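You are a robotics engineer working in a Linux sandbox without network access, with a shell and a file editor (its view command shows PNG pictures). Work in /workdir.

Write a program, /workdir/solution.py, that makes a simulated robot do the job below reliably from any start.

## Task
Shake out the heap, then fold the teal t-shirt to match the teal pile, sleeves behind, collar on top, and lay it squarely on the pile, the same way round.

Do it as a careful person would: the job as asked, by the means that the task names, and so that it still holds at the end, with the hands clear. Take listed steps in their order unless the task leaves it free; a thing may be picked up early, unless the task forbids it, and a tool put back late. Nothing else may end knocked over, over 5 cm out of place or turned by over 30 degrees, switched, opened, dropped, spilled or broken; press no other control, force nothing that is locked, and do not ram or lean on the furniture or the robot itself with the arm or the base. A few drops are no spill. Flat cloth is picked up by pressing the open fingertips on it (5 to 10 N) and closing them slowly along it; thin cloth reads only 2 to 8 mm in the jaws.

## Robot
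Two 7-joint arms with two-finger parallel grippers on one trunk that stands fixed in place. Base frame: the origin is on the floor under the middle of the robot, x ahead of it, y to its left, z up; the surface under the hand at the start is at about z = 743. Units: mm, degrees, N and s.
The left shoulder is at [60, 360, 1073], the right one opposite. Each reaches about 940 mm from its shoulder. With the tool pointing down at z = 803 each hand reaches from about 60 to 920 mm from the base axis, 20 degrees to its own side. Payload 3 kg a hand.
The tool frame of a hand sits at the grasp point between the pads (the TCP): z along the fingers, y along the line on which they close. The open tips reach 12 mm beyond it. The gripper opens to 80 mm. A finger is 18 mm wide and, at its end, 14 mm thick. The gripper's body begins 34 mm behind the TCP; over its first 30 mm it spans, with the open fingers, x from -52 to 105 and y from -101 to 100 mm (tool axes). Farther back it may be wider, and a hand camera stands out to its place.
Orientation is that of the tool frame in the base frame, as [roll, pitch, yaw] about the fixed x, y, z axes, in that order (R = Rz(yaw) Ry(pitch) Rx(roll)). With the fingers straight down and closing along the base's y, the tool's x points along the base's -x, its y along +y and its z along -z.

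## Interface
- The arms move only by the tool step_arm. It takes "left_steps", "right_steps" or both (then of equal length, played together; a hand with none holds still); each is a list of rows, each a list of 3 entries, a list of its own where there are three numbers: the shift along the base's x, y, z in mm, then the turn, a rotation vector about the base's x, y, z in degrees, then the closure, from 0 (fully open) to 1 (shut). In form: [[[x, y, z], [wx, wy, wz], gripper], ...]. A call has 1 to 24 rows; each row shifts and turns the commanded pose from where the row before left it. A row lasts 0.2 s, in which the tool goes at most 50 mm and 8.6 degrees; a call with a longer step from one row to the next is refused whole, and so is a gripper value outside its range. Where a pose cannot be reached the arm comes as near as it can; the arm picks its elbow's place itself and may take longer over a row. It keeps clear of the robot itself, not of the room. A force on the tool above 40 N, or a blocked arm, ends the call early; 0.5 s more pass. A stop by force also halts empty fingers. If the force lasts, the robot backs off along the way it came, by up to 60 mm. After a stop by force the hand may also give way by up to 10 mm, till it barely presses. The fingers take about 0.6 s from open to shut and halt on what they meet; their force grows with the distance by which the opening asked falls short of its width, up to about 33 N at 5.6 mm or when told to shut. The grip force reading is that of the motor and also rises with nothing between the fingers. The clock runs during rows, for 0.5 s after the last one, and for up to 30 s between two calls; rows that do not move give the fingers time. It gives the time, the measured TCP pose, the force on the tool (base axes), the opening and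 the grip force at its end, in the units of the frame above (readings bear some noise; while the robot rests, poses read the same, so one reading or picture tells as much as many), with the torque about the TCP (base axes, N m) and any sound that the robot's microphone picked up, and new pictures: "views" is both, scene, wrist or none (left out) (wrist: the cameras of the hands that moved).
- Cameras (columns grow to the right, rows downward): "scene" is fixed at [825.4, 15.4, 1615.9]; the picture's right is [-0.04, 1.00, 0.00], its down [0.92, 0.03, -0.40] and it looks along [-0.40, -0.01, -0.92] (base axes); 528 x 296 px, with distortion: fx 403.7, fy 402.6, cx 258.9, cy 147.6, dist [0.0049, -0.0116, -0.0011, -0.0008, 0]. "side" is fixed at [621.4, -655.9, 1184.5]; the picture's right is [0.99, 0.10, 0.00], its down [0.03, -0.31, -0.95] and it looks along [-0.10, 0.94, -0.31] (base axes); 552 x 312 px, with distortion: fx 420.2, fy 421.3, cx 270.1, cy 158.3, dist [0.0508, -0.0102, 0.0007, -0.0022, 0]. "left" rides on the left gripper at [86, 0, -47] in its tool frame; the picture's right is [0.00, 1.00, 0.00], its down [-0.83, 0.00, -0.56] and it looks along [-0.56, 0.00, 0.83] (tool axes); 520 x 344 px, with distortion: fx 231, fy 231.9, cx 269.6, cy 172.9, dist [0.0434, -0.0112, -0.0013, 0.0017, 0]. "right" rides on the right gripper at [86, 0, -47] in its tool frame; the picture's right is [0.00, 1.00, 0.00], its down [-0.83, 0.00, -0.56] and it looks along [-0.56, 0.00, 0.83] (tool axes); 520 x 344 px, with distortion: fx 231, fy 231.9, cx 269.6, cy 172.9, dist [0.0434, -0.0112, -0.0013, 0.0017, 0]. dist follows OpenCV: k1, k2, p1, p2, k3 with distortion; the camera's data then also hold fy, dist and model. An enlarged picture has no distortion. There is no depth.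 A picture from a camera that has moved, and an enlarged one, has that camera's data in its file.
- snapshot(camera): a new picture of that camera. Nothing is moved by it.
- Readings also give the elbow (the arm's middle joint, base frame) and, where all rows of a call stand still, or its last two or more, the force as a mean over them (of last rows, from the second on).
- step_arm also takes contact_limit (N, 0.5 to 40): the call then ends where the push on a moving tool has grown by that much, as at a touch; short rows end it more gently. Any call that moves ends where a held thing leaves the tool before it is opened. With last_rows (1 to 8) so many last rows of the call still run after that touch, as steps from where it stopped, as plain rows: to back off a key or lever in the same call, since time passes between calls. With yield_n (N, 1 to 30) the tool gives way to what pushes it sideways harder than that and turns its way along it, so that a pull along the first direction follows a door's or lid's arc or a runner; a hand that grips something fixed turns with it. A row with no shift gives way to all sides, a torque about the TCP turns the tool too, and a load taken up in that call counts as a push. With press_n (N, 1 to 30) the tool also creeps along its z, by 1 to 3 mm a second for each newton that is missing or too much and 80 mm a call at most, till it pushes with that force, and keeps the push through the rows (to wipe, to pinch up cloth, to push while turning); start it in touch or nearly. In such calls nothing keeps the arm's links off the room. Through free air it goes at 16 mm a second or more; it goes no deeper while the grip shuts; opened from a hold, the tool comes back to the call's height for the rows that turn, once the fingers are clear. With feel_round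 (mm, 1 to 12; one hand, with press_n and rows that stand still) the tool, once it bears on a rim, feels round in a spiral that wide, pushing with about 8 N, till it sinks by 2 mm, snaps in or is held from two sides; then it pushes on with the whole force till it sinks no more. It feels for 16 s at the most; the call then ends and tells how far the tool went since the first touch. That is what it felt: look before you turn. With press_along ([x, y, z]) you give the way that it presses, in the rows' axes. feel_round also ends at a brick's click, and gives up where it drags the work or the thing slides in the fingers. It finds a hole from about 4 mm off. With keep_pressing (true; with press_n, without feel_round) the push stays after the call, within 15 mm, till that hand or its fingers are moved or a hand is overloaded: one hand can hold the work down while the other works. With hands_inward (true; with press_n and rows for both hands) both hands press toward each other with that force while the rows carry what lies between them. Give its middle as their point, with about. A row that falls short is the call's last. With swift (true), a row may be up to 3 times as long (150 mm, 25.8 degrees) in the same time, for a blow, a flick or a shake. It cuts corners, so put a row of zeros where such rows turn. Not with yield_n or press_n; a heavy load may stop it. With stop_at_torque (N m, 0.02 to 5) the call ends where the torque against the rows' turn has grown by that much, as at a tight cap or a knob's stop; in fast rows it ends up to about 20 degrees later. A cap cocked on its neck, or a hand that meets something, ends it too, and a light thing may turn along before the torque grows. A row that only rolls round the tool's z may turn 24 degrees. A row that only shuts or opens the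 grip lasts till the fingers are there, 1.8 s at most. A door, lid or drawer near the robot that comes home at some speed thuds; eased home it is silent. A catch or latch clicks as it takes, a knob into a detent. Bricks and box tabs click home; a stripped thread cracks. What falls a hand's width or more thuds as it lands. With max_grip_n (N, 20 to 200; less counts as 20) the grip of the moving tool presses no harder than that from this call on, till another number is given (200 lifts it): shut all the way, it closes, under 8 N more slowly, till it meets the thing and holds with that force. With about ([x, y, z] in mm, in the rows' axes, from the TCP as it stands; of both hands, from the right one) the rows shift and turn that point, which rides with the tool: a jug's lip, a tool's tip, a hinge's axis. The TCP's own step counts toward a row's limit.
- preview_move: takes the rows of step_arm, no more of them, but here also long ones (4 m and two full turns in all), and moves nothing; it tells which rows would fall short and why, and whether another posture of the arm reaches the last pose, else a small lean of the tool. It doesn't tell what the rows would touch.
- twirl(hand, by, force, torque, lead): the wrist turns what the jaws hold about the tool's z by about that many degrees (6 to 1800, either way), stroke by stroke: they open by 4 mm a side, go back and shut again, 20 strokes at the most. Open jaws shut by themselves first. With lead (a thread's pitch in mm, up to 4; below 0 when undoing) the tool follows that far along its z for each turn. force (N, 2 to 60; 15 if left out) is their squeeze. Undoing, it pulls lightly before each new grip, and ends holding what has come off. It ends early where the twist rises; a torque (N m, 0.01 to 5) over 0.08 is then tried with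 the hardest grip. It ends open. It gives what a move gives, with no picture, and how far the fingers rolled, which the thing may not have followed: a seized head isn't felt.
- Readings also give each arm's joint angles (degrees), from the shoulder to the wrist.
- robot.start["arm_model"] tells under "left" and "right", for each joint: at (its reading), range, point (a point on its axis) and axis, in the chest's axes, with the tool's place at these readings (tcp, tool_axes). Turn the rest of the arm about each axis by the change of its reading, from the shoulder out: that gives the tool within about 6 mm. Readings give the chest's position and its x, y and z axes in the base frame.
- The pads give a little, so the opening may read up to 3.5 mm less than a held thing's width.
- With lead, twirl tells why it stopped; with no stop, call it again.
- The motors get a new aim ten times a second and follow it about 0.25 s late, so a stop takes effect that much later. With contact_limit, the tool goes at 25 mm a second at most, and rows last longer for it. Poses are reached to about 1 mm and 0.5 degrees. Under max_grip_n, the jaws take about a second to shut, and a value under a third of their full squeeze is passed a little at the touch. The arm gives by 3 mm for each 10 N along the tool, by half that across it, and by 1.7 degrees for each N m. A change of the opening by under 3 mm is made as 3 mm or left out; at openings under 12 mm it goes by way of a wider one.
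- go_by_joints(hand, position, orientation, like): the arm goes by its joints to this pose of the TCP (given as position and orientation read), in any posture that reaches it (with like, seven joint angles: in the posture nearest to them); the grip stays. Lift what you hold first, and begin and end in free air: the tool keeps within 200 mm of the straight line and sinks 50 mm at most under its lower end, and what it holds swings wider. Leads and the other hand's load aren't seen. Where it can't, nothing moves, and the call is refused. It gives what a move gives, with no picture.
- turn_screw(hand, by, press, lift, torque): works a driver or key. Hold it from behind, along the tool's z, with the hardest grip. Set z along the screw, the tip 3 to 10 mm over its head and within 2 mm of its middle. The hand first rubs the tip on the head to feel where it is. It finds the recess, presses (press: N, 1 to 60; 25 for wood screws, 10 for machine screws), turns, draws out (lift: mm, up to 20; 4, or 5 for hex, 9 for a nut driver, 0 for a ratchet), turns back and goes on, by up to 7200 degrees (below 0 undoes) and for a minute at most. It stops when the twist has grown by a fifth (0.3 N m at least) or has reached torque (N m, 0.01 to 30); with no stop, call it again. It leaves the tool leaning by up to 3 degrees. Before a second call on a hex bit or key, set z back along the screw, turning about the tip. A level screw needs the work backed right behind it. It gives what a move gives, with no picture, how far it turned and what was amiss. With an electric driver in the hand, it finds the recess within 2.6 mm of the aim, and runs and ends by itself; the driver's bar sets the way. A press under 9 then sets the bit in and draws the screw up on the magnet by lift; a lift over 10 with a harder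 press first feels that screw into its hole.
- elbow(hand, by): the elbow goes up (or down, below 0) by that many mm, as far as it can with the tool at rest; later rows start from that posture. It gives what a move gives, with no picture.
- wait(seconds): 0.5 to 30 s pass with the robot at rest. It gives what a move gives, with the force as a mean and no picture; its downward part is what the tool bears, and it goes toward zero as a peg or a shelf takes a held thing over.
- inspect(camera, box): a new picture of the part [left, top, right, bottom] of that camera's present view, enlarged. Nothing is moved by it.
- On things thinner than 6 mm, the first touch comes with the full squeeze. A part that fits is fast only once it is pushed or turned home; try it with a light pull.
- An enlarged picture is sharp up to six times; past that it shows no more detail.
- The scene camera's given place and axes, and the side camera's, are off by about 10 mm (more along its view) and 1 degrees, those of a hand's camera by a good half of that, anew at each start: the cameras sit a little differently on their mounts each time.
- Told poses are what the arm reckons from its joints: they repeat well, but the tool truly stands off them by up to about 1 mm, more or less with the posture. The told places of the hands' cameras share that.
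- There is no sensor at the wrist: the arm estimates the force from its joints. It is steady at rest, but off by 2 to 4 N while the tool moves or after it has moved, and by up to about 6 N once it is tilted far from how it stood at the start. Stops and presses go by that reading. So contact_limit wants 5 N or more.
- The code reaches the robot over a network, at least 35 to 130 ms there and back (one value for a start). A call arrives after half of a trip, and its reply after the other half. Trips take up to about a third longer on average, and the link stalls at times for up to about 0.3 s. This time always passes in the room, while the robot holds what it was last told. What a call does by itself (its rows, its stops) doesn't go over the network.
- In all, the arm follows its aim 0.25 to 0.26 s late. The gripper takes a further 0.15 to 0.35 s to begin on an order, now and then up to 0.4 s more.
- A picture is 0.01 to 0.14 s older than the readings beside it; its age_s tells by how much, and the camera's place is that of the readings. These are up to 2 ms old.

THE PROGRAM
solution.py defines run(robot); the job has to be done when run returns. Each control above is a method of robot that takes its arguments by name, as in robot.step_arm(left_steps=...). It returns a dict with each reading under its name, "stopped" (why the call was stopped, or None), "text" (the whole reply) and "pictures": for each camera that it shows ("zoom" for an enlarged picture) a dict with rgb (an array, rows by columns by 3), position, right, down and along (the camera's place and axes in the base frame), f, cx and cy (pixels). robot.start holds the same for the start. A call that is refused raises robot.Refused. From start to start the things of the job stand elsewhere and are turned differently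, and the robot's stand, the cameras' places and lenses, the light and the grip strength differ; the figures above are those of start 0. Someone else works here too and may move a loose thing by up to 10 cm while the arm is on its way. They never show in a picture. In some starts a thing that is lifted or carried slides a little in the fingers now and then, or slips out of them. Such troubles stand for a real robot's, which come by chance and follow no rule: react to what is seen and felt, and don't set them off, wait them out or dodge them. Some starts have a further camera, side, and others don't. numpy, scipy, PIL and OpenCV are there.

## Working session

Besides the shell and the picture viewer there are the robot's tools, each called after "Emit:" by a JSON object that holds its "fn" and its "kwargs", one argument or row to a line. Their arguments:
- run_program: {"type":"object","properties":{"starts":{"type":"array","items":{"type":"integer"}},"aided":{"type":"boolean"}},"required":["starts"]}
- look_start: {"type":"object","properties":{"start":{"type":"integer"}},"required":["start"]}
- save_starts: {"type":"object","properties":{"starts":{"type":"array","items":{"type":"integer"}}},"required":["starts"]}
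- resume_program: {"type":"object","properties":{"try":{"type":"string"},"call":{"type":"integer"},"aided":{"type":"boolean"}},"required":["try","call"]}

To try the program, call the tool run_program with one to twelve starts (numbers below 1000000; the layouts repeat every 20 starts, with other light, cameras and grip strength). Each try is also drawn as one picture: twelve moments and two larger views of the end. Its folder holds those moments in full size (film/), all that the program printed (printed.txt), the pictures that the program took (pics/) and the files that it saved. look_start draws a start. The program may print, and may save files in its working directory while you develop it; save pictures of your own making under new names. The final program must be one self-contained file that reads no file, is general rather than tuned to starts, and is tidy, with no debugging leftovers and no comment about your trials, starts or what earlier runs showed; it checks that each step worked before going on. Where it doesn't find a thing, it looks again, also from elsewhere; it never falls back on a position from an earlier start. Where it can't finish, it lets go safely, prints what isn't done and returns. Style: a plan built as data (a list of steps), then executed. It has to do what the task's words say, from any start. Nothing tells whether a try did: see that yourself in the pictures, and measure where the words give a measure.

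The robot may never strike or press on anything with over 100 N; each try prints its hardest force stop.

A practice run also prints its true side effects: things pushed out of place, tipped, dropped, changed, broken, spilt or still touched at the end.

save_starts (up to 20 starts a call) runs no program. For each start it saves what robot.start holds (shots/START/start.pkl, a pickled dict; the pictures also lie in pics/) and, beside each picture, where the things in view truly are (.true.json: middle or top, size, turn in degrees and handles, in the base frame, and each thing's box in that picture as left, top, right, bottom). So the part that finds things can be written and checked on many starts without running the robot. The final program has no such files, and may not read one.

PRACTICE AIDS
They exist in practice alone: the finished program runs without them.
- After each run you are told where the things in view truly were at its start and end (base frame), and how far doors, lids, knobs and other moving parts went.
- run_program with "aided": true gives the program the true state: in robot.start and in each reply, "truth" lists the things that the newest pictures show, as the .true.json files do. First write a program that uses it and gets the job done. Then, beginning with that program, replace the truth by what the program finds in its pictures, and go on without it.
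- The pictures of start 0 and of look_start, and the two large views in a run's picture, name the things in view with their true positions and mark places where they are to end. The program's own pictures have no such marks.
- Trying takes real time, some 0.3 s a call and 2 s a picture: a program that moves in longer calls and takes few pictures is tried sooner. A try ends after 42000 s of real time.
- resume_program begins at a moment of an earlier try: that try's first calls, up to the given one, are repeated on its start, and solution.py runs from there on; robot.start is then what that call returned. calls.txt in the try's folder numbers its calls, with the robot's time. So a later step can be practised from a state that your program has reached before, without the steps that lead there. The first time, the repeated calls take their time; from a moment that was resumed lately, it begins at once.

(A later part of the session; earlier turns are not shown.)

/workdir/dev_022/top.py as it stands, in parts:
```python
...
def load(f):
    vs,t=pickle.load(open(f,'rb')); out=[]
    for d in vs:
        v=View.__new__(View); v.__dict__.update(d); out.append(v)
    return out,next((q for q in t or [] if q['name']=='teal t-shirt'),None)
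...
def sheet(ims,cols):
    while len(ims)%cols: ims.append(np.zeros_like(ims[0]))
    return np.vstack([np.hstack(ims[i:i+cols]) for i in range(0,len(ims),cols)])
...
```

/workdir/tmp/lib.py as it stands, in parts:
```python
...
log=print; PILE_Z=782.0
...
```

Emit:
{"fn": "run_program", "kwargs": {
  "starts": [78,74,79,75,60,62,69,73,77,72,65,63],
  "aided": true
}}

```text
start 78: the program ran to its end; ended at 232 s after 153 calls; force stops 0; side effects: none; picture: runs/029_start78/film.png
truly, at the start (base frame, mm): teal t-shirt middle [671.0, -50.0, 778.0], its own corners (two of the hem, then the upper outer ends) [[663.0, -93.0, 744.0], [643.0, -43.0, 745.0], [660.0, 66.0, 744.0], [728.0, -89.0, 744.0]], the middle of its top edge [671.0, -20.0, 800.0], 18% lying open; folded teal t-shirt middle [590.0, 361.0, 771.0], turned -86.0 degrees; folded teal t-shirt middle [602.0, 368.0, 750.0], turned -88.0 degrees
truly, at the end (base frame, mm): teal t-shirt middle [566.0, 365.0, 796.0], its own corners (two of the hem, then the upper outer ends) [[610.0, 458.0, 773.0], [632.0, 316.0, 784.0], [627.0, 370.0, 787.0], [623.0, 396.0, 788.0]], the middle of its top edge [692.0, 368.0, 783.0], 32% lying open; folded teal t-shirt middle [590.0, 361.0, 771.0], turned -86.0 degrees; folded teal t-shirt middle [602.0, 368.0, 750.0], turned -88.0 degrees

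start 74: the program ran to its end; ended at 279 s after 187 calls; force stops 1, the hardest at 42 N; side effects: none; picture: runs/029_start74/film.png
truly, at the start (base frame, mm): teal t-shirt middle [673.0, -27.0, 775.0], its own corners (two of the hem, then the upper outer ends) [[594.0, -32.0, 744.0], [666.0, -23.0, 744.0], [722.0, -126.0, 744.0], [618.0, 49.0, 744.0]], the middle of its top edge [757.0, -49.0, 748.0], 20% lying open; folded teal t-shirt middle [636.0, 336.0, 771.0], turned -112.0 degrees; folded teal t-shirt middle [646.0, 340.0, 750.0], turned -114.0 degrees
truly, at the end (base frame, mm): teal t-shirt middle [636.0, 16.0, 768.0], its own corners (two of the hem, then the upper outer ends) [[582.0, 16.0, 745.0], [602.0, 10.0, 780.0], [567.0, -63.0, 744.0], [597.0, 101.0, 744.0]], the middle of its top edge [598.0, -22.0, 745.0], 19% lying open; folded teal t-shirt middle [636.0, 336.0, 771.0], turned -112.0 degrees
turn the shirt over onto the pile: stopped in row 1 (right hand): the force on the tool passed its limit at 42 N (the readings are from after the stop); the commanded pose is now the measured one
shake out the heap: the fingers catch no cloth

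start 79: the program ran to its end; ended at 281 s after 190 calls; force stops 0; side effects: none; picture: runs/029_start79/film.png
truly, at the start (base frame, mm): teal t-shirt middle [667.0, -46.0, 775.0], its own corners (two of the hem, then the upper outer ends) [[746.0, -41.0, 744.0], [674.0, -51.0, 744.0], [618.0, 52.0, 744.0], [722.0, -123.0, 744.0]], the middle of its top edge [583.0, -25.0, 748.0], 20% lying open; folded teal t-shirt middle [605.0, 318.0, 771.0], turned -67.0 degrees; folded teal t-shirt middle [613.0, 325.0, 750.0], turned -69.0 degrees; wicker basket middle [945.0, 342.0, 785.0], turned -90.0 degrees
truly, at the end (base frame, mm): teal t-shirt middle [548.0, -58.0, 772.0], its own corners (two of the hem, then the upper outer ends) [[450.0, -93.0, 741.0], [553.0, -72.0, 745.0], [691.0, -3.0, 751.0], [527.0, -44.0, 748.0]], the middle of its top edge [577.0, -74.0, 745.0], 21% lying open; folded teal t-shirt middle [605.0, 318.0, 771.0], turned -67.0 degrees
turn the shirt over onto the pile: row 10 steps farther than a row can; nothing moved
turn the shirt over onto the pile: stopped in row 2 (right hand): the held thing left the tool; the commanded pose is now the measured one

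start 75: the program ran to its end; ended at 308 s after 168 calls; force stops 0; side effects: none; picture: runs/029_start75/film.png
truly, at the start (base frame, mm): teal t-shirt middle [669.0, -23.0, 778.0], its own corners (two of the hem, then the upper outer ends) [[677.0, 20.0, 744.0], [697.0, -30.0, 745.0], [680.0, -139.0, 744.0], [612.0, 16.0, 744.0]], the middle of its top edge [669.0, -53.0, 800.0], 18% lying open; folded teal t-shirt middle [645.0, 332.0, 771.0], turned -75.0 degrees; folded teal t-shirt middle [655.0, 345.0, 750.0], turned -78.0 degrees
truly, at the end (base frame, mm): teal t-shirt middle [488.0, -80.0, 750.0], its own corners (two of the hem, then the upper outer ends) [[617.0, 138.0, 758.0], [384.0, 125.0, 744.0], [398.0, -223.0, 761.0], [641.0, -185.0, 744.0]], the middle of its top edge [456.0, -262.0, 746.0], 75% lying open; folded teal t-shirt middle [645.0, 332.0, 771.0], turned -75.0 degrees

start 60: the program ran to its end; ended at 259 s after 162 calls; force stops 0; side effects: none; picture: runs/029_start60/film.png
truly, at the start (base frame, mm): teal t-shirt middle [673.0, 23.0, 775.0], its own corners (two of the hem, then the upper outer ends) [[594.0, 18.0, 744.0], [666.0, 27.0, 744.0], [722.0, -76.0, 744.0], [618.0, 99.0, 744.0]], the middle of its top edge [757.0, 1.0, 748.0], 20% lying open; folded teal t-shirt middle [617.0, 334.0, 771.0], turned -65.0 degrees; folded teal t-shirt middle [624.0, 340.0, 750.0], turned -68.0 degrees
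truly, at the end (base frame, mm): teal t-shirt middle [604.0, 332.0, 798.0], its own corners (two of the hem, then the upper outer ends) [[621.0, 391.0, 784.0], [695.0, 309.0, 794.0], [677.0, 315.0, 797.0], [599.0, 406.0, 807.0]], the middle of its top edge [711.0, 376.0, 783.0], 28% lying open; folded teal t-shirt middle [617.0, 334.0, 771.0], turned -65.0 degrees; folded teal t-shirt middle [624.0, 340.0, 750.0], turned -68.0 degrees

start 62: the program ran to its end; ended at 233 s after 154 calls; force stops 0; side effects: none; picture: runs/029_start62/film.png
truly, at the start (base frame, mm): teal t-shirt middle [671.0, -50.0, 778.0], its own corners (two of the hem, then the upper outer ends) [[663.0, -93.0, 744.0], [643.0, -43.0, 745.0], [660.0, 66.0, 744.0], [728.0, -89.0, 744.0]], the middle of its top edge [671.0, -20.0, 800.0], 18% lying open; folded teal t-shirt middle [647.0, 292.0, 771.0], turned -66.0 degrees; folded teal t-shirt middle [654.0, 298.0, 750.0], turned -68.0 degrees
truly, at the end (base frame, mm): teal t-shirt middle [618.0, 284.0, 797.0], its own corners (two of the hem, then the upper outer ends) [[648.0, 362.0, 783.0], [702.0, 259.0, 790.0], [694.0, 287.0, 782.0], [610.0, 305.0, 793.0]], the middle of its top edge [731.0, 343.0, 783.0], 32% lying open; folded teal t-shirt middle [647.0, 292.0, 771.0], turned -66.0 degrees; folded teal t-shirt middle [654.0, 298.0, 750.0], turned -68.0 degrees

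start 69: the program ran to its end; ended at 292 s after 185 calls; force stops 0; side effects: none; picture: runs/029_start69/film.png
truly, at the start (base frame, mm): teal t-shirt middle [667.0, 4.0, 775.0], its own corners (two of the hem, then the upper outer ends) [[746.0, 9.0, 744.0], [674.0, -1.0, 744.0], [618.0, 102.0, 744.0], [722.0, -73.0, 744.0]], the middle of its top edge [583.0, 26.0, 748.0], 20% lying open; folded teal t-shirt middle [655.0, 375.0, 771.0], turned -96.0 degrees; folded teal t-shirt middle [665.0, 372.0, 750.0], turned -99.0 degrees; gift tray middle [592.0, -527.0, 755.0], turned -90.0 degrees
truly, at the end (base frame, mm): teal t-shirt middle [632.0, 387.0, 797.0], its own corners (two of the hem, then the upper outer ends) [[721.0, 425.0, 790.0], [678.0, 330.0, 783.0], [667.0, 332.0, 804.0], [666.0, 412.0, 801.0]], the middle of its top edge [759.0, 369.0, 783.0], 30% lying open; folded teal t-shirt middle [655.0, 375.0, 771.0], turned -96.0 degrees; folded teal t-shirt middle [665.0, 372.0, 750.0], turned -99.0 degrees

start 73: the program ran to its end; ended at 335 s after 197 calls; force stops 0; side effects: none; picture: runs/029_start73/film.png
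truly, at the start (base frame, mm): teal t-shirt middle [671.0, 0.0, 778.0], its own corners (two of the hem, then the upper outer ends) [[663.0, -43.0, 744.0], [643.0, 7.0, 745.0], [660.0, 116.0, 744.0], [728.0, -39.0, 744.0]], the middle of its top edge [671.0, 30.0, 800.0], 18% lying open; folded teal t-shirt middle [613.0, 334.0, 771.0], turned -110.0 degrees; folded teal t-shirt middle [622.0, 337.0, 750.0], turned -113.0 degrees; wicker basket middle [945.0, 393.0, 785.0], turned -90.0 degrees
truly, at the end (base frame, mm): teal t-shirt middle [591.0, 344.0, 798.0], its own corners (two of the hem, then the upper outer ends) [[679.0, 358.0, 783.0], [622.0, 272.0, 787.0], [643.0, 326.0, 793.0], [620.0, 329.0, 794.0]], the middle of its top edge [703.0, 298.0, 783.0], 30% lying open; folded teal t-shirt middle [613.0, 334.0, 771.0], turned -110.0 degrees; folded teal t-shirt middle [622.0, 337.0, 750.0], turned -113.0 degrees

start 77: the program ran to its end; ended at 315 s after 193 calls; force stops 1, the hardest at 40 N; side effects: none; picture: runs/029_start77/film.png
truly, at the start (base frame, mm): teal t-shirt middle [669.0, 27.0, 778.0], its own corners (two of the hem, then the upper outer ends) [[677.0, 70.0, 744.0], [697.0, 20.0, 745.0], [680.0, -89.0, 744.0], [612.0, 66.0, 744.0]], the middle of its top edge [669.0, -3.0, 800.0], 18% lying open; folded teal t-shirt middle [620.0, 356.0, 771.0], turned -101.0 degrees; folded teal t-shirt middle [630.0, 354.0, 750.0], turned -104.0 degrees
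truly, at the end (base frame, mm): teal t-shirt middle [605.0, 365.0, 796.0], its own corners (two of the hem, then the upper outer ends) [[696.0, 407.0, 787.0], [663.0, 306.0, 785.0], [643.0, 286.0, 803.0], [669.0, 351.0, 797.0]], the middle of its top edge [721.0, 326.0, 783.0], 30% lying open; folded teal t-shirt middle [620.0, 356.0, 771.0], turned -101.0 degrees; folded teal t-shirt middle [630.0, 354.0, 750.0], turned -104.0 degrees

start 72: the program ran to its end; ended at 348 s after 232 calls; force stops 1, the hardest at 40 N; side effects: none; picture: runs/029_start72/film.png
truly, at the start (base frame, mm): teal t-shirt middle [669.0, -24.0, 778.0], its own corners (two of the hem, then the upper outer ends) [[677.0, 20.0, 744.0], [697.0, -30.0, 745.0], [680.0, -139.0, 744.0], [612.0, 15.0, 744.0]], the middle of its top edge [669.0, -53.0, 800.0], 18% lying open; folded teal t-shirt middle [597.0, 290.0, 771.0], turned -116.0 degrees; folded teal t-shirt middle [606.0, 294.0, 750.0], turned -119.0 degrees
truly, at the end (base frame, mm): teal t-shirt middle [581.0, 303.0, 795.0], its own corners (two of the hem, then the upper outer ends) [[685.0, 325.0, 789.0], [626.0, 222.0, 787.0], [587.0, 229.0, 805.0], [635.0, 293.0, 790.0]], the middle of its top edge [682.0, 246.0, 783.0], 30% lying open; folded teal t-shirt middle [597.0, 290.0, 771.0], turned -116.0 degrees; folded teal t-shirt middle [606.0, 294.0, 750.0], turned -119.0 degrees

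start 65: the program ran to its end; ended at 295 s after 180 calls; force stops 0; side effects: none; picture: runs/029_start65/film.png
truly, at the start (base frame, mm): teal t-shirt middle [669.0, -24.0, 778.0], its own corners (two of the hem, then the upper outer ends) [[677.0, 20.0, 744.0], [697.0, -30.0, 745.0], [680.0, -139.0, 744.0], [612.0, 15.0, 744.0]], the middle of its top edge [669.0, -53.0, 800.0], 18% lying open; folded teal t-shirt middle [660.0, 282.0, 771.0], turned -93.0 degrees; folded teal t-shirt middle [670.0, 282.0, 750.0], turned -96.0 degrees; gift tray middle [592.0, -578.0, 755.0], turned -90.0 degrees
truly, at the end (base frame, mm): teal t-shirt middle [642.0, 283.0, 796.0], its own corners (two of the hem, then the upper outer ends) [[695.0, 312.0, 787.0], [692.0, 216.0, 786.0], [709.0, 212.0, 784.0], [703.0, 324.0, 807.0]], the middle of its top edge [770.0, 270.0, 783.0], 31% lying open; folded teal t-shirt middle [660.0, 282.0, 771.0], turned -93.0 degrees; folded teal t-shirt middle [670.0, 282.0, 750.0], turned -96.0 degrees

start 63: the program ran to its end; ended at 322 s after 210 calls; force stops 1, the hardest at 40 N; side effects: none; picture: runs/029_start63/film.png
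truly, at the start (base frame, mm): teal t-shirt middle [673.0, -27.0, 775.0], its own corners (two of the hem, then the upper outer ends) [[594.0, -32.0, 744.0], [666.0, -23.0, 744.0], [722.0, -126.0, 744.0], [618.0, 49.0, 744.0]], the middle of its top edge [757.0, -49.0, 748.0], 20% lying open; folded teal t-shirt middle [591.0, 285.0, 771.0], turned -99.0 degrees; folded teal t-shirt middle [601.0, 281.0, 750.0], turned -101.0 degrees; gift tray middle [592.0, -577.0, 755.0], turned -90.0 degrees
truly, at the end (base frame, mm): teal t-shirt middle [569.0, 293.0, 796.0], its own corners (two of the hem, then the upper outer ends) [[657.0, 341.0, 788.0], [633.0, 240.0, 799.0], [602.0, 283.0, 805.0], [638.0, 297.0, 793.0]], the middle of its top edge [681.0, 273.0, 783.0], 29% lying open; folded teal t-shirt middle [591.0, 285.0, 771.0], turned -99.0 degrees; folded teal t-shirt middle [601.0, 281.0, 750.0], turned -101.0 degrees
shake out the heap: the cloth slipped out
shake out the heap: the cloth slipped out
```

```bash
cd /workdir; for s in 78 74 79 75 60 62 69 73 77 72 65 63; do echo "$s: $(grep -h '^STEP\|^TROUBLE\|^FETCH\|^VAR\|^late' runs/029_start$s/log.txt | sed 's/STEP //; s/True/+/; s/False/-/' | cut -c1-40 | tr '\n' '|')"; done; cat tmp/en.py; cat tmp/tb.py; cat tmp/lib.py
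```

```text
78: survey + 46|op - 837|op + 1444|flat + 1842|side1 + 2068|side2 + 2346|half + 2948|VAR 0 0 25|end + 3771|
74: survey + 45|op + 821|flat + 1308|side1 + 1626|side2 + 1854|half + 2221|VAR 0 0 25|TROUBLE stopped in row 1 (right hand): t|end - 3215|FETCH|op - 3843|TROUBLE the fingers catch no cloth|op - 4526|late|
79: survey + 39|op + 808|flat - 1208|flat + 1733|side1 + 2075|side2 + 2334|half + 2731|VAR 0 0 0|TROUBLE row 10 steps farther than a row |end - 2765|VAR 0 0 0|TROUBLE stopped in row 2 (right hand): t|end - 3668|FETCH|op - 4280|late|
75: survey + 41|op - 811|op + 1381|flat - 1789|flat - 2327|flat - 2907|op - 3456|op + 3857|flat - 4352|late|
60: survey + 39|op + 780|flat - 1233|flat + 1675|side1 + 1899|side2 + 2196|half + 2868|VAR 30 30 25|end + 3859|
62: survey + 42|op - 975|op + 1529|flat + 1896|side1 + 2110|side2 + 2436|half + 2951|VAR 0 0 0|end + 3940|
69: survey + 40|op + 791|flat - 1194|op + 1570|flat + 2143|side1 + 2673|side2 + 2958|half + 3403|VAR 30 30 25|end + 4252|
73: survey + 36|op - 1065|op + 1586|flat - 1998|flat - 2582|flat + 3100|side1 + 3386|side2 + 3755|half + 4171|VAR 0 0 0|end + 4725|
77: survey + 45|op - 809|op + 1446|flat - 1920|op + 2348|flat + 2872|side1 + 3121|side2 + 3528|half + 3886|VAR 30 30 25|end + 4507|
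72: survey + 46|op - 802|op + 1420|flat - 1818|op - 2209|op - 2782|op + 3320|flat + 3743|side1 + 3999|side2 + 4248|half + 4530|VAR 0 0 0|end + 5019|
65: survey + 46|op - 850|op + 1326|flat - 1703|flat + 2277|side1 + 2526|side2 + 2920|half + 3520|VAR 0 0 0|end + 4433|
63: survey + 41|TROUBLE the cloth slipped out|op - 649|op - 1243|TROUBLE the cloth slipped out|op - 1669|FETCH|op - 1985|op + 2618|flat + 3106|side1 + 3429|side2 + 3667|half + 3981|VAR 30 40 0|end + 4655|
"""usage: en.py run starts [index] -> v/t.png : end state in the pile's frame"""
import sys; sys.argv_=sys.argv; exec(open('/workdir/dev/top.py').read().split("if __name__")[0])
ims=[]; idx=int(sys.argv[3]) if len(sys.argv)>3 else 0; res=float(sys.argv[4]) if len(sys.argv)>4 else 0.8
for s in sys.argv[2].split(','):
    fs=sorted(glob.glob(f'/workdir/runs/{sys.argv[1]}_start{s}/L*_end.pkl'))
    if not fs: continue
    f=fs[idx]; views,t=load(f); T=pickle.load(open(f,'rb'))[1]
    piles=[q for q in T if q['name'].startswith('folded teal')]
    if not piles: piles=[q for q in pickle.load(open(sorted(glob.glob(f'/workdir/runs/{sys.argv[1]}_start{s}/L*_pile.pkl'))[-1],'rb'))[1] if q['name'].startswith('folded teal')]
    p=max(piles,key=lambda q:q['centre'][2]); o=np.array(p['centre'][:2]); u=towards(p['yaw']+90); v=across(u)
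    a=np.arange(150,-160,-res); b=np.arange(135,-135,-res); XY=o+a[:,None,None]*u+b[None,:,None]*v
    px=views[0].project(np.dstack([XY,np.full(XY.shape[:2],793.)])).astype(np.float32)
    im=cv2.remap(views[0].rgb,px[...,0],px[...,1],cv2.INTER_CUBIC); im=(255*(im/255)**0.8).astype(np.uint8)
    P=lambda A,B:(int((135-B)/res),int((150-A)/res))
    cv2.rectangle(im,P(114.5,94.5),P(-114.5,-94.5),(255,0,0),1)
    loc=[]
    for q,n in zip(t['own_corners']+[t['neck']],['H1','H2','S1','S2','N']):
        A,B=(np.array(q[:2])-o)@u,(np.array(q[:2])-o)@v; cv2.circle(im,P(A,B),2,(255,0,0),-1); cv2.putText(im,n,P(A,B),0,0.35,(255,255,0),1); loc.append((n,round(A),round(B),round(q[2])))
    print(s,loc,{k:t[k] for k in t if k not in('own_corners','neck','name','box')} if len(sys.argv)>5 else t['top_z'])
    cv2.putText(im,'%s %s'%(s,f.split('/')[-1][:-4]),(3,12),0,0.42,(255,255,255),1); ims.append(im)
cv2.imwrite('/workdir/v/t.png',sheet(ims,min(len(ims),1400//ims[0].shape[1]))[...,::-1])
"""transfer table"""
import sys; exec(open('/workdir/tmp/lib.py').read())
for d in sorted(sum((glob.glob(f'/workdir/runs/{r}_start*') for r in sys.argv[1].split(',')),[])):
    fs=sorted(glob.glob(d+'/L*.pkl')); ends=[k for k,f in enumerate(fs) if f.endswith('_end.pkl')]
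    if not ends: continue
    L=open(d+'/log.txt').read().split('\n'); k=ends[0]
    hf=[f for f in fs[:k] if 'half' in f][-1]; g,t=sight_of(hf)
    T=pickle.load(open([f for f in fs[:k] if 'pile' in f][-1],'rb'))[1]; p=max([q for q in T if q['name'].startswith('folded teal')],key=lambda q:q['centre'][2]); P=Frame(np.array(p['centre'][:2]),towards(p['yaw']+90))
    b=Box.round(opened(g.mask,20),np.array(t['neck'][:2])-t['centre'][:2]); e=g.end(b,-1,0,40)
    cs=sorted(b.local(np.array(c[:2]))[0] for c in t['corners'])
    i1=next(i for i,l in enumerate(L) if l.startswith('LOOK') and ' end ' in l); i0=max(i for i,l in enumerate(L[:i1]) if l.startswith('VAR')); rows=[]
    for i in range(i0,i1):
        m=re.match(r'\[(\d+) .*?\] (\S+) n(\d+).*?\| l (\[.*?\]) F(\[.*?\]) o(\S+)/.*?\| r (\[.*?\]) F(\[.*?\]) o(\S+)/',L[i])
        if m:
            Tt=next((x for x in L[i+1:i+4] if x.strip().startswith('T ')),None); N=np.array(eval(Tt.strip()[2:Tt.strip().index(' open')])[4]) if Tt else None
            rows.append((m[2],(np.array(eval(m[4]))+eval(m[7]))/2,N,m[6],m[9]))
    nip=[r for r in rows if 'nip' in r[0]][-1]; car=[r for r in rows if r[0].endswith('lay_on_pile') and r[2] is not None]
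    te=load(fs[k])[1]; ce=sorted(P.local(np.array(c[:2]))[0] for c in te['corners']); sd=sorted(P.local(np.array(c[:2]))[1] for c in te['corners'])
    endp=P.local(car[-1][1][:2])[0]; Nf=P.local(np.array(te['neck'][:2]))
    print(d[-11:].replace('start',''),L[i0][4:],'| L%d N-e%d true e%+d top%d grip%d'%(g.end(b,1,0,70)-e,b.local(np.array(t['neck'][:2]))[0]-e,np.mean(cs[:2])-e,t['top_z'],b.local(nip[1][:2])[0]-e),'jaw',car[0][3],car[0][4],'depth',[int(r[1][2]-r[2][2]) for r in car[:-1] if r[1][2]>1000][-2:],'| end%d N-end%d near%+d'%(endp,Nf[0]-endp,np.mean(ce[:2])-endp),'| N%d,%d'%Nf,'ends',np.round(ce).astype(int).tolist(),'sides',np.round(sd).astype(int).tolist(),'top',int(te['top_z']))
import sys,glob,pickle,re,os
log=print; PILE_Z=782.0
for f in ('core','moves','sight'): exec(open(f'/workdir/dev/{f}.py').read())
src=open('/workdir/dev/top.py').read(); exec(src[src.index('def load'):src.index("if __name__")])
_P={}
def pile_of(f):
    d=os.path.dirname(f)
    if d not in _P: _P[d]=find_pile(load(sorted(glob.glob(d+'/L*_pile.pkl'))[0])[0])
    return _P[d]
def sight_of(f):
    views,t=load(f); return Sight.of(views,pile_of(f)),t
```

```bash
cd /workdir; python3 tmp/en.py 029 78,60,62,69,73,77,72,65 0 0.8; python3 tmp/tb.py 029
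```

```text
78 [('H1', 27, 95, 773), ('H2', 39, -48, 784), ('S1', 38, 6, 787), ('S2', 35, 33, 788), ('N', 102, 0, 783)] 822.0
60 [('H1', 28, 50, 784), ('H2', 60, -56, 794), ('S1', 46, -43, 797), ('S2', 14, 73, 807), ('N', 103, -2, 783)] 824.0
62 [('H1', 29, 64, 783), ('H2', 37, -53, 790), ('S1', 41, -24, 782), ('S2', -29, 27, 793), ('N', 97, 12, 783)] 821.0
69 [('H1', 60, 57, 790), ('H2', 28, -42, 783), ('S1', 16, -42, 804), ('S2', 7, 38, 801), ('N', 104, 5, 783)] 818.0
73 [('H1', 54, 45, 783), ('H2', 30, -55, 787), ('S1', 31, 3, 793), ('S2', 8, -2, 794), ('N', 97, -3, 783)] 823.0
77 [('H1', 65, 65, 787), ('H2', 52, -41, 785), ('S1', 36, -64, 803), ('S2', 49, 4, 797), ('N', 105, -10, 783)] 820.0
72 [('H1', 64, 70, 789), ('H2', 56, -48, 787), ('S1', 18, -59, 805), ('S2', 33, 19, 790), ('N', 96, -2, 783)] 818.0
65 [('H1', 33, 32, 787), ('H2', 35, -64, 786), ('S1', 53, -67, 784), ('S2', 41, 44, 807), ('N', 110, -6, 783)] 825.0
029_60 30 30 25 | L221 N-e211 true e+9 top788 grip18 jaw 7.3 6.6 depth [] | end-182 N-end285 near+78 | N102,-1 ends [-105, -103, 94, 101] sides [-96, -82, 78, 96] top 824
029_62 0 0 0 | L224 N-e211 true e+5 top785 grip25 jaw 8.9 6.7 depth [] | end-188 N-end286 near+63 | N97,12 ends [-126, -124, 73, 83] sides [-105, -83, 89, 100] top 821
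029_63 30 40 0 | L224 N-e213 true e+9 top782 grip18 jaw 7.1 7.4 depth [] | end77 N-end12 near-193 | N90,2 ends [-120, -110, 70, 97] sides [-96, -78, 94, 95] top 820
029_65 0 0 0 | L224 N-e216 true e+8 top794 grip23 jaw 8.4 7.6 depth [222] | end-31 N-end141 near-88 | N110,-6 ends [-122, -117, 74, 102] sides [-91, -80, 76, 103] top 825
029_69 30 30 25 | L220 N-e213 true e+7 top786 grip17 jaw 7.6 6.2 depth [] | end4 N-end100 near-117 | N104,4 ends [-117, -110, 58, 100] sides [-85, -84, 89, 119] top 818
029_72 0 0 0 | L220 N-e207 true e+5 top786 grip20 jaw 6.9 6.9 depth [] | end175 N-end-79 near-290 | N95,-2 ends [-122, -108, 78, 96] sides [-90, -82, 98, 101] top 818
029_73 0 0 0 | L226 N-e207 true e+9 top797 grip21 jaw 7.2 7.6 depth [217] | end135 N-end-38 near-256 | N96,-3 ends [-123, -119, 89, 91] sides [-95, -86, 92, 94] top 823
029_77 30 30 25 | L220 N-e212 true e+11 top783 grip19 jaw 7.8 6.1 depth [221] | end72 N-end31 near-182 | N104,-10 ends [-114, -106, 86, 100] sides [-89, -85, 101, 107] top 820
029_78 0 0 25 | L224 N-e212 true e+2 top791 grip16 jaw 6.2 7.3 depth [] | end-10 N-end112 near-112 | N102,0 ends [-126, -119, 80, 88] sides [-99, -89, 80, 110] top 822
```

View /workdir/v/t.png

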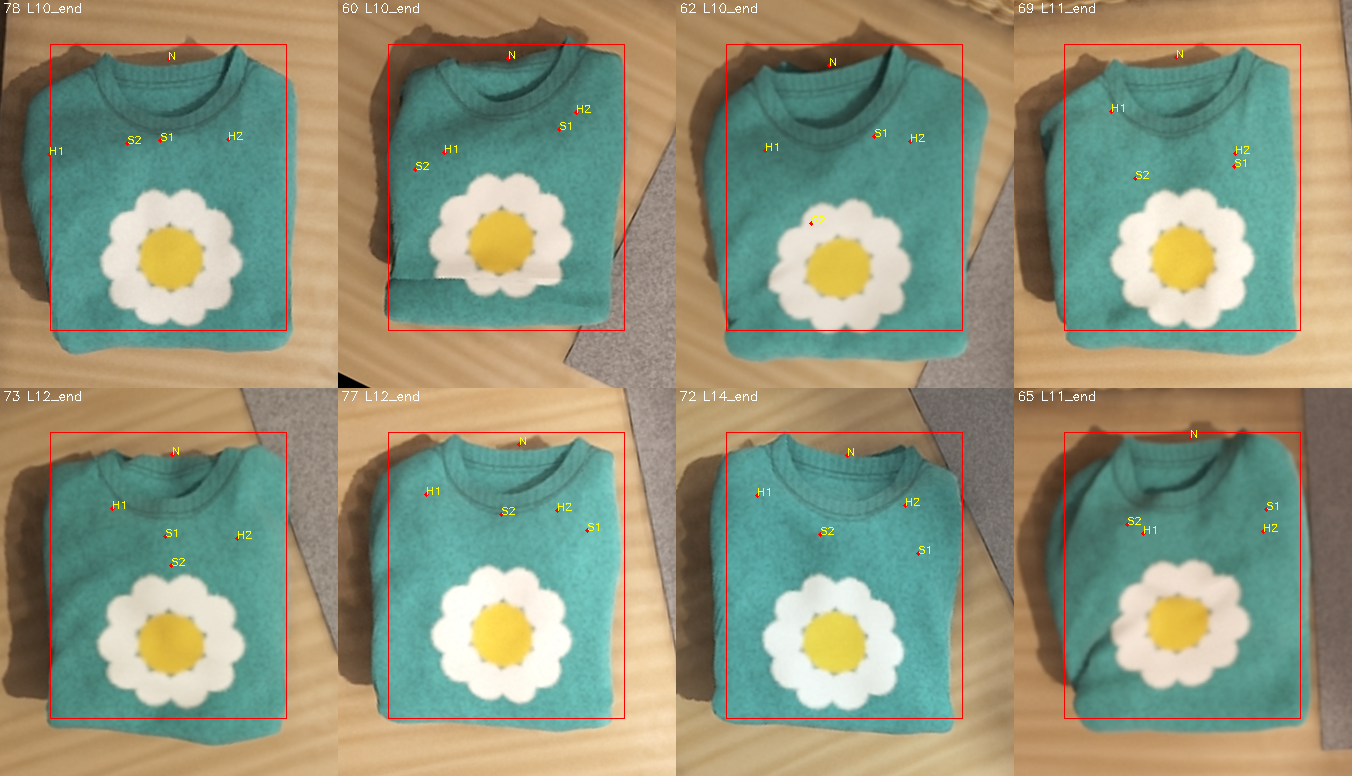

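```bash
cd /workdir; cat > tmp/pf.py <<'E'
import sys; exec(open('/workdir/tmp/lib.py').read())
ims=[]
for s in sys.argv[2].split(','):
    fs=sorted(glob.glob(f'/workdir/runs/{sys.argv[1]}_start{s}/L*_end.pkl'))
    if not fs: continue
    views,t=load(fs[-1]); v=views[-1]; im=v.rgb[20:250,100:440].copy()
    var=[l for l in open(os.path.dirname(fs[0])+'/log.txt') if l.startswith('VAR')][-1].strip()
    im=cv2.resize(im,None,fx=1.35,fy=1.35,interpolation=cv2.INTER_CUBIC)
    cv2.putText(im,s+' '+var,(3,14),0,0.5,(255,255,255),1); ims.append(im)
cv2.imwrite('/workdir/v/t.png',sheet(ims,3)[...,::-1])
E
python3 tmp/pf.py 029 78,60,62,69,73,77,72,65,63
```

```text
(no output)
```

View /workdir/v/t.png

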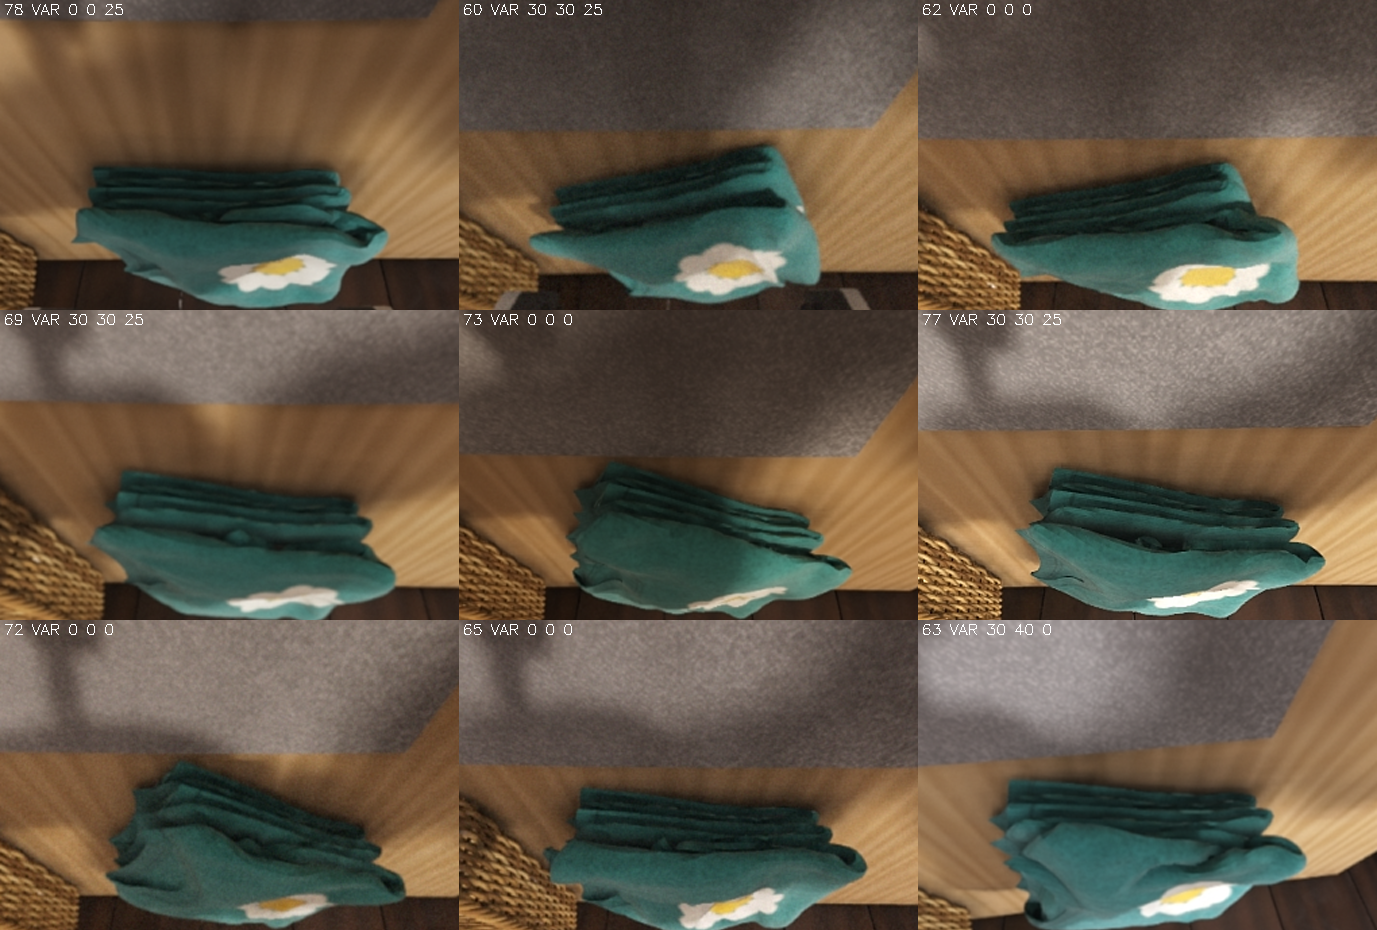

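```bash
cd /workdir; awk '/^VAR/{f=1} f' runs/029_start74/log.txt | grep -v '^LOOK' | cut -c1-250 | sed -n '1,62p' | grep -v '^      T '
```

```text
VAR 0 0 25
[99  2227s  155.4] look_at_pile/views_from n3 c1.1 swift | l [681, 336, 1040.2] F[-2.2, 1.4, -0.7] o79.9/0 E[307, 339, 1286] | r [599, -301, 1129.3] F[-0.2, 1.2, 2.4] o79.9/0 E[212, -355, 1362] 
      J [[7, 35, -8, 71, 4, 102, 0], [-4, 13, 10, 90, 0, 100, 7]]
[103  2233s  157.5] more/views_from n1 c0.0 swift | l [711, 248, 1039.6] F[-0.7, 1.6, -0.2] o79.9/0 E[341, 326, 1237] | r [600, -299, 1129.5] F[-1.3, 1.8, 1.3] o79.9/0 E[213, -355, 1361] 
      J [[8, 45, -4, 54, 13, 109, 6], [-4, 14, 10, 90, 0, 100, 7]]
[105  2239s  159.8] more/views_from n2 c0.0 swift | l [611, 397, 1040.2] F[0.6, 2.4, -1.4] o79.9/0 E[246, 358, 1341] | r [600, -301, 1129.9] F[-0.8, 2.2, 0.6] o79.9/0 E[213, -355, 1362] 
      J [[5, 20, -10, 93, 1, 94, -5], [-4, 13, 10, 90, 0, 100, 7]]
trouble 0.6 [([560.0, -89.0], -90), ([427.0, -83.0], -90)] [(-180, [-3.0, -0.0]), (0, [-27.0, 0.0])]
[107  2260s  168.6] lay_on_pile/pinch n10 c5.2 swift | l [560, -90, 959.8] F[-0.9, 1.6, 1.0] o45.9/0 E[257, 282, 1321] | r [426, -83, 959.7] F[-1.2, 0.2, 1.6] o45.5/0 E[78, -328, 1398] 
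      J [[10, 27, 31, 107, 13, 39, -153], [20, -9, 17, 150, 29, 30, 12]]
[108  2263s  170.2] pinch/untwist n0 c0.0 hand like | l [560, -89, 959.7] F[-1.3, 1.9, 1.6] o45.9/0 E[223, 238, 1328] | r [426, -83, 959.6] F[-1.1, 0.9, 0.9] o45.5/0 E[78, -328, 1398] 
      J [[36, 24, 3, 106, 32, 43, -164], [20, -9, 17, 150, 29, 30, 12]]
[109  2320s  175.1] pinch/nip n6 c0.0  | l [560, -89, 768.8] F[-2.5, -0.4, 3.1] o45.9/1 E[317, 224, 1223] | r [427, -83, 769.0] F[-2.3, -1.3, 1.3] o45.5/0 E[103, -91, 1253] 
      J [[22, 49, 22, 97, -31, 38, -119], [96, 48, -60, 144, -59, -23, 113]]
[110  2380s  176.8] pinch/nip n5 c0.0 press_n | l [560, -89, 765.0] F[-1.6, -0.2, 6.2] o45.9/0 E[317, 223, 1220] | r [428, -83, 765.2] F[-0.5, -0.2, 2.6] o45.5/0 E[104, -88, 1248] 
      J [[22, 50, 22, 97, -31, 38, -119], [96, 49, -60, 144, -58, -24, 113]]
[111  2449s  178.4] pinch/nip n5 c0.0 press_n | l [560, -89, 764.6] F[-1.8, -0.3, 6.7] o45.9/0 E[317, 223, 1220] | r [431, -83, 762.4] F[0.0, -0.6, 4.8] o45.5/1 E[106, -85, 1244] 
      J [[22, 50, 22, 96, -31, 38, -119], [95, 50, -60, 143, -58, -24, 113]]
[112  2539s  180.3] pinch/nip n2 c0.0 max_grip_n | l [561, -89, 765.0] F[-2.1, 0.7, 4.3] o14.1/3 E[317, 223, 1220] | r [431, -82, 762.6] F[1.0, 0.1, 4.2] o17.0/2 E[112, -92, 1253] 
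      J [[22, 50, 22, 96, -31, 38, -119], [94, 48, -58, 144, -54, -22, 108]]
[113  2593s  181.4] nip/wait n0 c0.0 seconds | l [561, -89, 765.9] F[-3.0, 0.0, 7.2] o8.5/18 E[318, 223, 1220] | r [431, -83, 763.3] F[1.6, -1.0, 5.5] o6.7/28 E[110, -92, 1252] 
      J [[22, 50, 22, 96, -31, 38, -119], [94, 48, -58, 144, -54, -22, 108]]
[114  2692s  184.2] attempt/lay_on_pile n8 c0.4 swift max_grip_n | l [650, -40, 1024.0] F[0.3, 1.5, 1.3] o7.0/35 E[287, 296, 1299] | r [520, -33, 1024.5] F[2.0, -2.7, 2.2] o5.9/26 E[5, -134, 1302] 
      J [[4, 34, 37, 86, -15, 60, -139], [124, 41, -79, 128, -51, 47, 89]]
[115  2786s  187.0] attempt/lay_on_pile n7 c0.0 swift max_grip_n | l [637, -27, 1033.6] F[0.2, 0.4, -0.2] o6.7/35 E[269, 261, 1304] | r [583, -146, 1034.1] F[-0.2, -0.7, -0.8] o5.5/25 E[127, -328, 1391] 
      J [[16, 31, 26, 82, -23, 72, -66], [155, 2, -136, 132, 41, 35, -79]]
      POSE [(-112, [-4.0, -8.0], [136.0, -337.0]), (68, [-12.0, -27.0], [129.0, -467.0])]
[118  2830s  188.2] land/untwist n0 c0.0 hand by | l [637, -26, 1033.4] F[0.6, 0.3, 0.3] o6.7/35 E[269, 262, 1304] | r [583, -146, 1033.8] F[-0.5, -0.4, -0.1] o5.5/24 E[128, -328, 1391] 
      J [[16, 31, 26, 82, -23, 72, -66], [155, 2, -136, 132, 41, 35, -80]]
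[119  2931s  190.6] lay_on_pile/land n8 c0.0 swift max_grip_n | l [694, 310, 1039.1] F[-5.9, -11.4, 0.2] o6.7/35 E[225, 363, 1355] | r [635, 158, 1039.6] F[4.1, 8.9, -0.2] o5.5/25 E[376, -364, 1156] 
      J [[-10, 16, 18, 104, -15, 59, -97], [164, -74, -94, 89, -75, 51, 4]]
      X ['right hand out of reach, approached as far as the arm can: row 7 (row 7: joint 1 at its end (1 is at the shoulder); short by 44.0 mm and 1.0 degrees)']
[120  2964s  191.9] land/untwist n0 c0.0 hand like | l [693, 307, 1039.1] F[-5.3, -7.1, -0.3] o6.7/35 E[222, 342, 1356] | r [634, 157, 1039.6] F[2.1, 6.5, 0.1] o5.5/25 E[376, -365, 1156] 
      J [[6, 15, 1, 104, -9, 59, -101], [164, -74, -94, 89, -75, 51, 4]]
[121  2993s  193.3] lay_on_pile/land n1 c0.0 swift max_grip_n | l [698, 336, 1039.4] F[-8.6, -16.0, -1.3] o6.7/35 E[225, 350, 1355] | r [633, 170, 1041.6] F[6.4, 16.3, -0.3] o5.5/24 E[377, -357, 1151] stopped in row 1 (right hand): the force on the t
      J [[3, 16, 0, 103, -8, 59, -106], [166, -75, -94, 88, -76, 50, 4]]
      X ['right hand out of reach, approached as far as the arm can: row 1 (row 1: joint 1 at its end (1 is at the shoulder); short by 90.0 mm and 2.0 degrees)']
TROUBLE stopped in row 1 (right hand): the force on the tool passed its limit at 42 N (the readings are from after the stop); the commanded pose is now the measured one
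[122  3034s  194.8] set_down/set_down n8 c0.4 swift | l [696, 332, 1105.2] F[-10.2, -22.8, -9.7] o6.7/35 E[216, 351, 1360] | r [632, 172, 1048.0] F[8.9, 22.7, 12.3] o5.5/24 E[377, -357, 1152] 
      J [[3, 14, 1, 95, -4, 70, -108], [166, -75, -93, 88, -76, 49, 4]]
      X ['right hand out of reach, approached as far as the arm can: row 1 (row 1: joint 1 at its end (1 is at the shoulder); short by 72.0 mm and 19.0 degrees)']
[123  3082s  196.2] set_down/set_down n7 c0.0 swift | l [700, 348, 1192.6] F[-2.4, 0.1, 0.9] o6.7/35 E[220, 358, 1358] | r [632, 165, 1041.0] F[0.6, -0.6, 0.4] o0.0/0 E[377, -361, 1153] stopped in row 2 (right hand): the held thing left the tool; the
      J [[1, 15, 1, 82, 0, 83, -111], [165, -74, -94, 88, -76, 50, 4]]
      X ['right hand out of reach, approached as far as the arm can: row 1 (row 1: joint 1 at its end (1 is at the shoulder); short by 137.0 mm and 20.0 degrees)']
```

```bash
cd /workdir; awk '/^VAR/{f=1} f' runs/029_start79/log.txt | grep -v '^LOOK' | cut -c1-250 | sed -n '1,100p' | grep -v '^      T \|^      J '
```

```text
VAR 0 0 0
[120  2737s  192.3] look_at_pile/views_from n3 c1.1 swift | l [647, 317, 1039.8] F[0.2, -1.0, -1.0] o80.0/0 E[276, 335, 1316] | r [600, -300, 1130.5] F[0.4, 1.7, 0.5] o79.8/0 E[215, -358, 1360] 
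[124  2742s  194.1] more/views_from n1 c0.0 swift | l [676, 232, 1040.5] F[-0.8, -1.3, -3.1] o80.0/0 E[308, 308, 1279] | r [600, -298, 1130.9] F[0.0, 1.4, -0.2] o79.8/0 E[215, -358, 1360] 
[126  2745s  195.2] more/views_from n2 c0.0 swift | l [576, 399, 1040.6] F[-0.4, -0.9, -2.1] o80.0/0 E[214, 360, 1361] | r [601, -298, 1129.6] F[0.3, 1.4, -0.4] o79.8/0 E[216, -358, 1360] 
trouble 3.5 [([558.0, -86.0], -95), ([416.0, -74.0], -95)] [(-185, [7.0, -1.0]), (-5, [-26.0, 2.0])]
TROUBLE row 10 steps farther than a row can; nothing moved
[129  2757s  199.4] look/views_from n4 c2.0 swift | l [571, 60, 1168.4] F[0.0, -0.6, -1.9] o80.0/0 E[253, 272, 1321] | r [569, -239, 1170.8] F[0.3, 1.0, -0.6] o79.8/0 E[208, -345, 1364] 
[132  2763s  201.3] look/views_from n2 c0.0 swift | l [700, 60, 1119.5] F[0.0, -0.5, -0.8] o80.0/0 E[296, 251, 1271] | r [701, -242, 1120.4] F[-0.2, 0.6, -0.2] o79.8/0 E[293, -340, 1301] 
STEP end False 2765
VAR 0 0 0
[135  2770s  203.7] look_at_pile/views_from n3 c1.1 swift | l [647, 318, 1040.0] F[1.8, -2.9, -1.0] o80.0/0 E[277, 335, 1316] | r [600, -302, 1130.0] F[0.1, 0.6, 0.8] o79.8/0 E[213, -358, 1362] 
[139  2775s  204.6] more/views_from n1 c0.0 swift | l [677, 231, 1040.7] F[-2.2, 0.4, 0.4] o80.0/0 E[310, 308, 1276] | r [599, -301, 1131.2] F[-0.2, 2.1, -0.1] o79.8/0 E[212, -358, 1362] 
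[141  2780s  206.6] more/views_from n2 c0.0 swift | l [577, 394, 1039.7] F[-0.1, -1.1, -1.5] o80.0/0 E[218, 358, 1359] | r [600, -300, 1130.0] F[0.4, 1.3, -0.9] o79.8/0 E[213, -358, 1361] 
trouble 1.3 [([557.0, -86.0], -95), ([417.0, -75.0], -95)] [(-185, [6.0, -0.0]), (-5, [-26.0, 2.0])]
[143  2793s  212.3] lay_on_pile/pinch n10 c2.3 swift | l [557, -87, 960.3] F[0.7, -0.7, -1.9] o45.9/0 E[269, 281, 1311] | r [416, -74, 959.6] F[-0.2, -1.9, -1.1] o45.9/0 E[60, -313, 1396] 
[144  2796s  213.9] pinch/untwist n0 c0.0 hand like | l [556, -87, 960.4] F[-0.9, -0.8, -1.3] o45.9/0 E[237, 237, 1318] | r [416, -74, 959.7] F[-0.2, -1.8, -1.1] o45.9/0 E[60, -313, 1396] 
[145  2799s  215.6] pinch/untwist n0 c0.0 hand like | l [556, -87, 960.4] F[0.8, -1.0, -0.5] o45.9/0 E[237, 237, 1318] | r [416, -74, 959.2] F[0.2, -0.4, -0.9] o45.9/0 E[82, -339, 1398] 
[146  2846s  218.8] pinch/nip n5 c0.0  | l [557, -86, 769.7] F[-0.1, -0.4, -1.1] o45.9/0 E[274, 166, 1225] | r [416, -74, 769.2] F[-0.5, -2.0, -0.1] o45.9/0 E[107, -109, 1276] 
[147  2916s  220.4] pinch/nip n5 c0.0 press_n | l [557, -86, 765.0] F[-1.1, -0.4, 7.0] o46.1/1 E[275, 164, 1222] | r [420, -74, 763.2] F[-1.4, -3.1, 2.5] o45.8/0 E[110, -103, 1268] 
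[148  2972s  222.0] pinch/nip n5 c0.0 press_n | l [557, -86, 765.1] F[-1.0, -0.4, 7.0] o46.1/1 E[275, 164, 1222] | r [420, -74, 762.1] F[-2.5, -3.4, 7.3] o45.7/0 E[109, -101, 1265] 
[149  3069s  224.3] pinch/nip n2 c0.0 max_grip_n | l [556, -87, 765.1] F[-1.7, 2.2, 8.2] o7.2/16 E[276, 165, 1222] | r [420, -74, 762.3] F[-0.1, -2.0, 4.5] o6.8/23 E[113, -104, 1269] 
[150  3125s  225.3] nip/wait n0 c0.0 seconds | l [557, -87, 765.1] F[-2.4, 2.5, 8.6] o6.7/20 E[276, 166, 1223] | r [420, -74, 762.3] F[-1.3, -2.1, 4.7] o6.8/22 E[114, -105, 1270] 
[151  3287s  228.7] attempt/lay_on_pile n10 c0.4 swift max_grip_n | l [653, -21, 1019.8] F[-1.2, -0.2, 0.0] o5.9/33 E[264, 255, 1305] | r [522, -57, 1021.7] F[1.2, -0.1, -0.8] o6.3/21 E[204, -448, 1353] 
[152  3400s  231.5] attempt/lay_on_pile n10 c0.0 swift max_grip_n | l [581, -18, 1032.6] F[0.0, -1.9, -1.4] o5.7/33 E[192, 237, 1345] | r [638, -144, 1031.4] F[0.8, 1.0, -0.2] o6.1/20 E[307, -533, 1199] 
      FAR [[-0.0, -0.0], [-26.0, -7.0]] [-231.0, -308.0]
      POSE [(-65, [0.0, -0.0], [-160.0, -298.0]), (115, [11.0, -24.0], [-161.0, -436.0])]
[154  3477s  233.5] lay_on_pile/land n8 c0.1 swift max_grip_n | l [612, 290, 1038.8] F[2.1, -9.2, -2.6] o5.6/33 E[186, 315, 1371] | r [662, 141, 1035.8] F[-1.9, 6.6, -1.6] o6.0/20 E[379, -365, 1141] 
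      X ['right hand out of reach, approached as far as the arm can: row 6 (row 6: joint 1 at its end (1 is at the shoulder); short by 30.0 mm and 3.0 degrees)']
[155  3506s  234.6] lay_on_pile/land n2 c0.0 swift max_grip_n | l [615, 346, 1037.3] F[-0.5, -1.1, -2.1] o5.6/33 E[185, 321, 1372] | r [665, 137, 1036.3] F[0.3, -0.7, -0.4] o0.0/26 E[379, -368, 1142] stopped in row 2 (right hand): the held thing left
      X ['right hand out of reach, approached as far as the arm can: row 1 (row 1: joint 1 at its end (1 is at the shoulder); short by 78.0 mm and 9.0 degrees)']
TROUBLE stopped in row 2 (right hand): the held thing left the tool; the commanded pose is now the measured one
[156  3529s  235.6] set_down/set_down n8 c0.3 swift | l [615, 345, 1110.9] F[-0.7, -0.9, -2.4] o5.6/33 E[182, 324, 1374] | r [665, 137, 1037.3] F[1.2, -1.7, -0.6] o0.0/26 E[380, -367, 1136] 
      X ['right hand out of reach, approached as far as the arm can: row 1 (row 1: joint 1 at its end (1 is at the shoulder); short by 73.0 mm and 18.0 degrees)']
[157  3545s  236.5] set_down/set_down n8 c0.0 swift | l [615, 345, 1148.5] F[1.7, -1.8, -1.3] o5.6/33 E[187, 328, 1372] | r [664, 136, 1039.5] F[1.6, -1.9, 0.0] o0.0/25 E[380, -368, 1137] 
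      X ['right hand out of reach, approached as far as the arm can: row 1 (row 1: joint 1 at its end (1 is at the shoulder); short by 72.0 mm and 14.0 degrees)']
[158  3560s  237.3] set_down/set_down n8 c0.0 swift | l [615, 346, 1165.8] F[-0.7, 0.4, -2.5] o5.6/33 E[192, 330, 1370] | r [664, 136, 1040.9] F[0.5, -1.3, -0.2] o0.0/26 E[380, -368, 1139] 
      X ['right hand out of reach, approached as far as the arm can: row 1 (row 1: joint 1 at its end (1 is at the shoulder); short by 71.0 mm and 13.0 degrees)']
[159  3579s  238.1] set_down/set_down n8 c0.0 swift | l [615, 346, 1175.8] F[-0.1, 1.4, -1.7] o5.6/33 E[194, 331, 1369] | r [663, 135, 1041.8] F[1.6, -1.2, -0.4] o0.0/26 E[379, -368, 1141] 
      X ['right hand out of reach, approached as far as the arm can: row 1 (row 1: joint 1 at its end (1 is at the shoulder); short by 71.0 mm and 13.0 degrees)']
[160  3619s  239.9] set_down/let_go n3 c0.0 max_grip_n | l [615, 346, 1210.2] F[0.1, -1.6, -1.4] o31.6/0 E[198, 330, 1367] | r [665, 134, 1054.4] F[1.3, -1.1, -0.3] o32.0/0 E[376, -367, 1156] 
      X ['right hand out of reach, approached as far as the arm can: row 3 (row 3: joint 1 at its end (1 is at the shoulder); short by 23.0 mm and 0.0 degrees)']
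[161  3641s  242.6] look/views_from n7 c0.0 swift | l [570, 60, 1169.7] F[0.0, -0.5, -3.3] o79.9/0 E[236, 234, 1318] | r [570, -238, 1169.8] F[0.8, 1.0, 0.5] o80.0/0 E[263, -466, 1306] 
[162  3643s  244.3] views_from/untwist n0 c0.0 hand like | l [569, 60, 1169.4] F[-1.7, -0.8, -2.6] o79.9/0 E[248, 269, 1324] | r [570, -238, 1169.8] F[0.9, 1.1, 0.8] o80.0/0 E[263, -466, 1306] 
[163  3649s  249.2] views_from/untwist n0 c0.0 hand like | l [569, 60, 1169.3] F[-0.4, -0.4, -2.5] o79.9/0 E[248, 269, 1324] | r [570, -238, 1169.7] F[0.8, 1.7, -0.8] o80.0/0 E[205, -330, 1364] 
```

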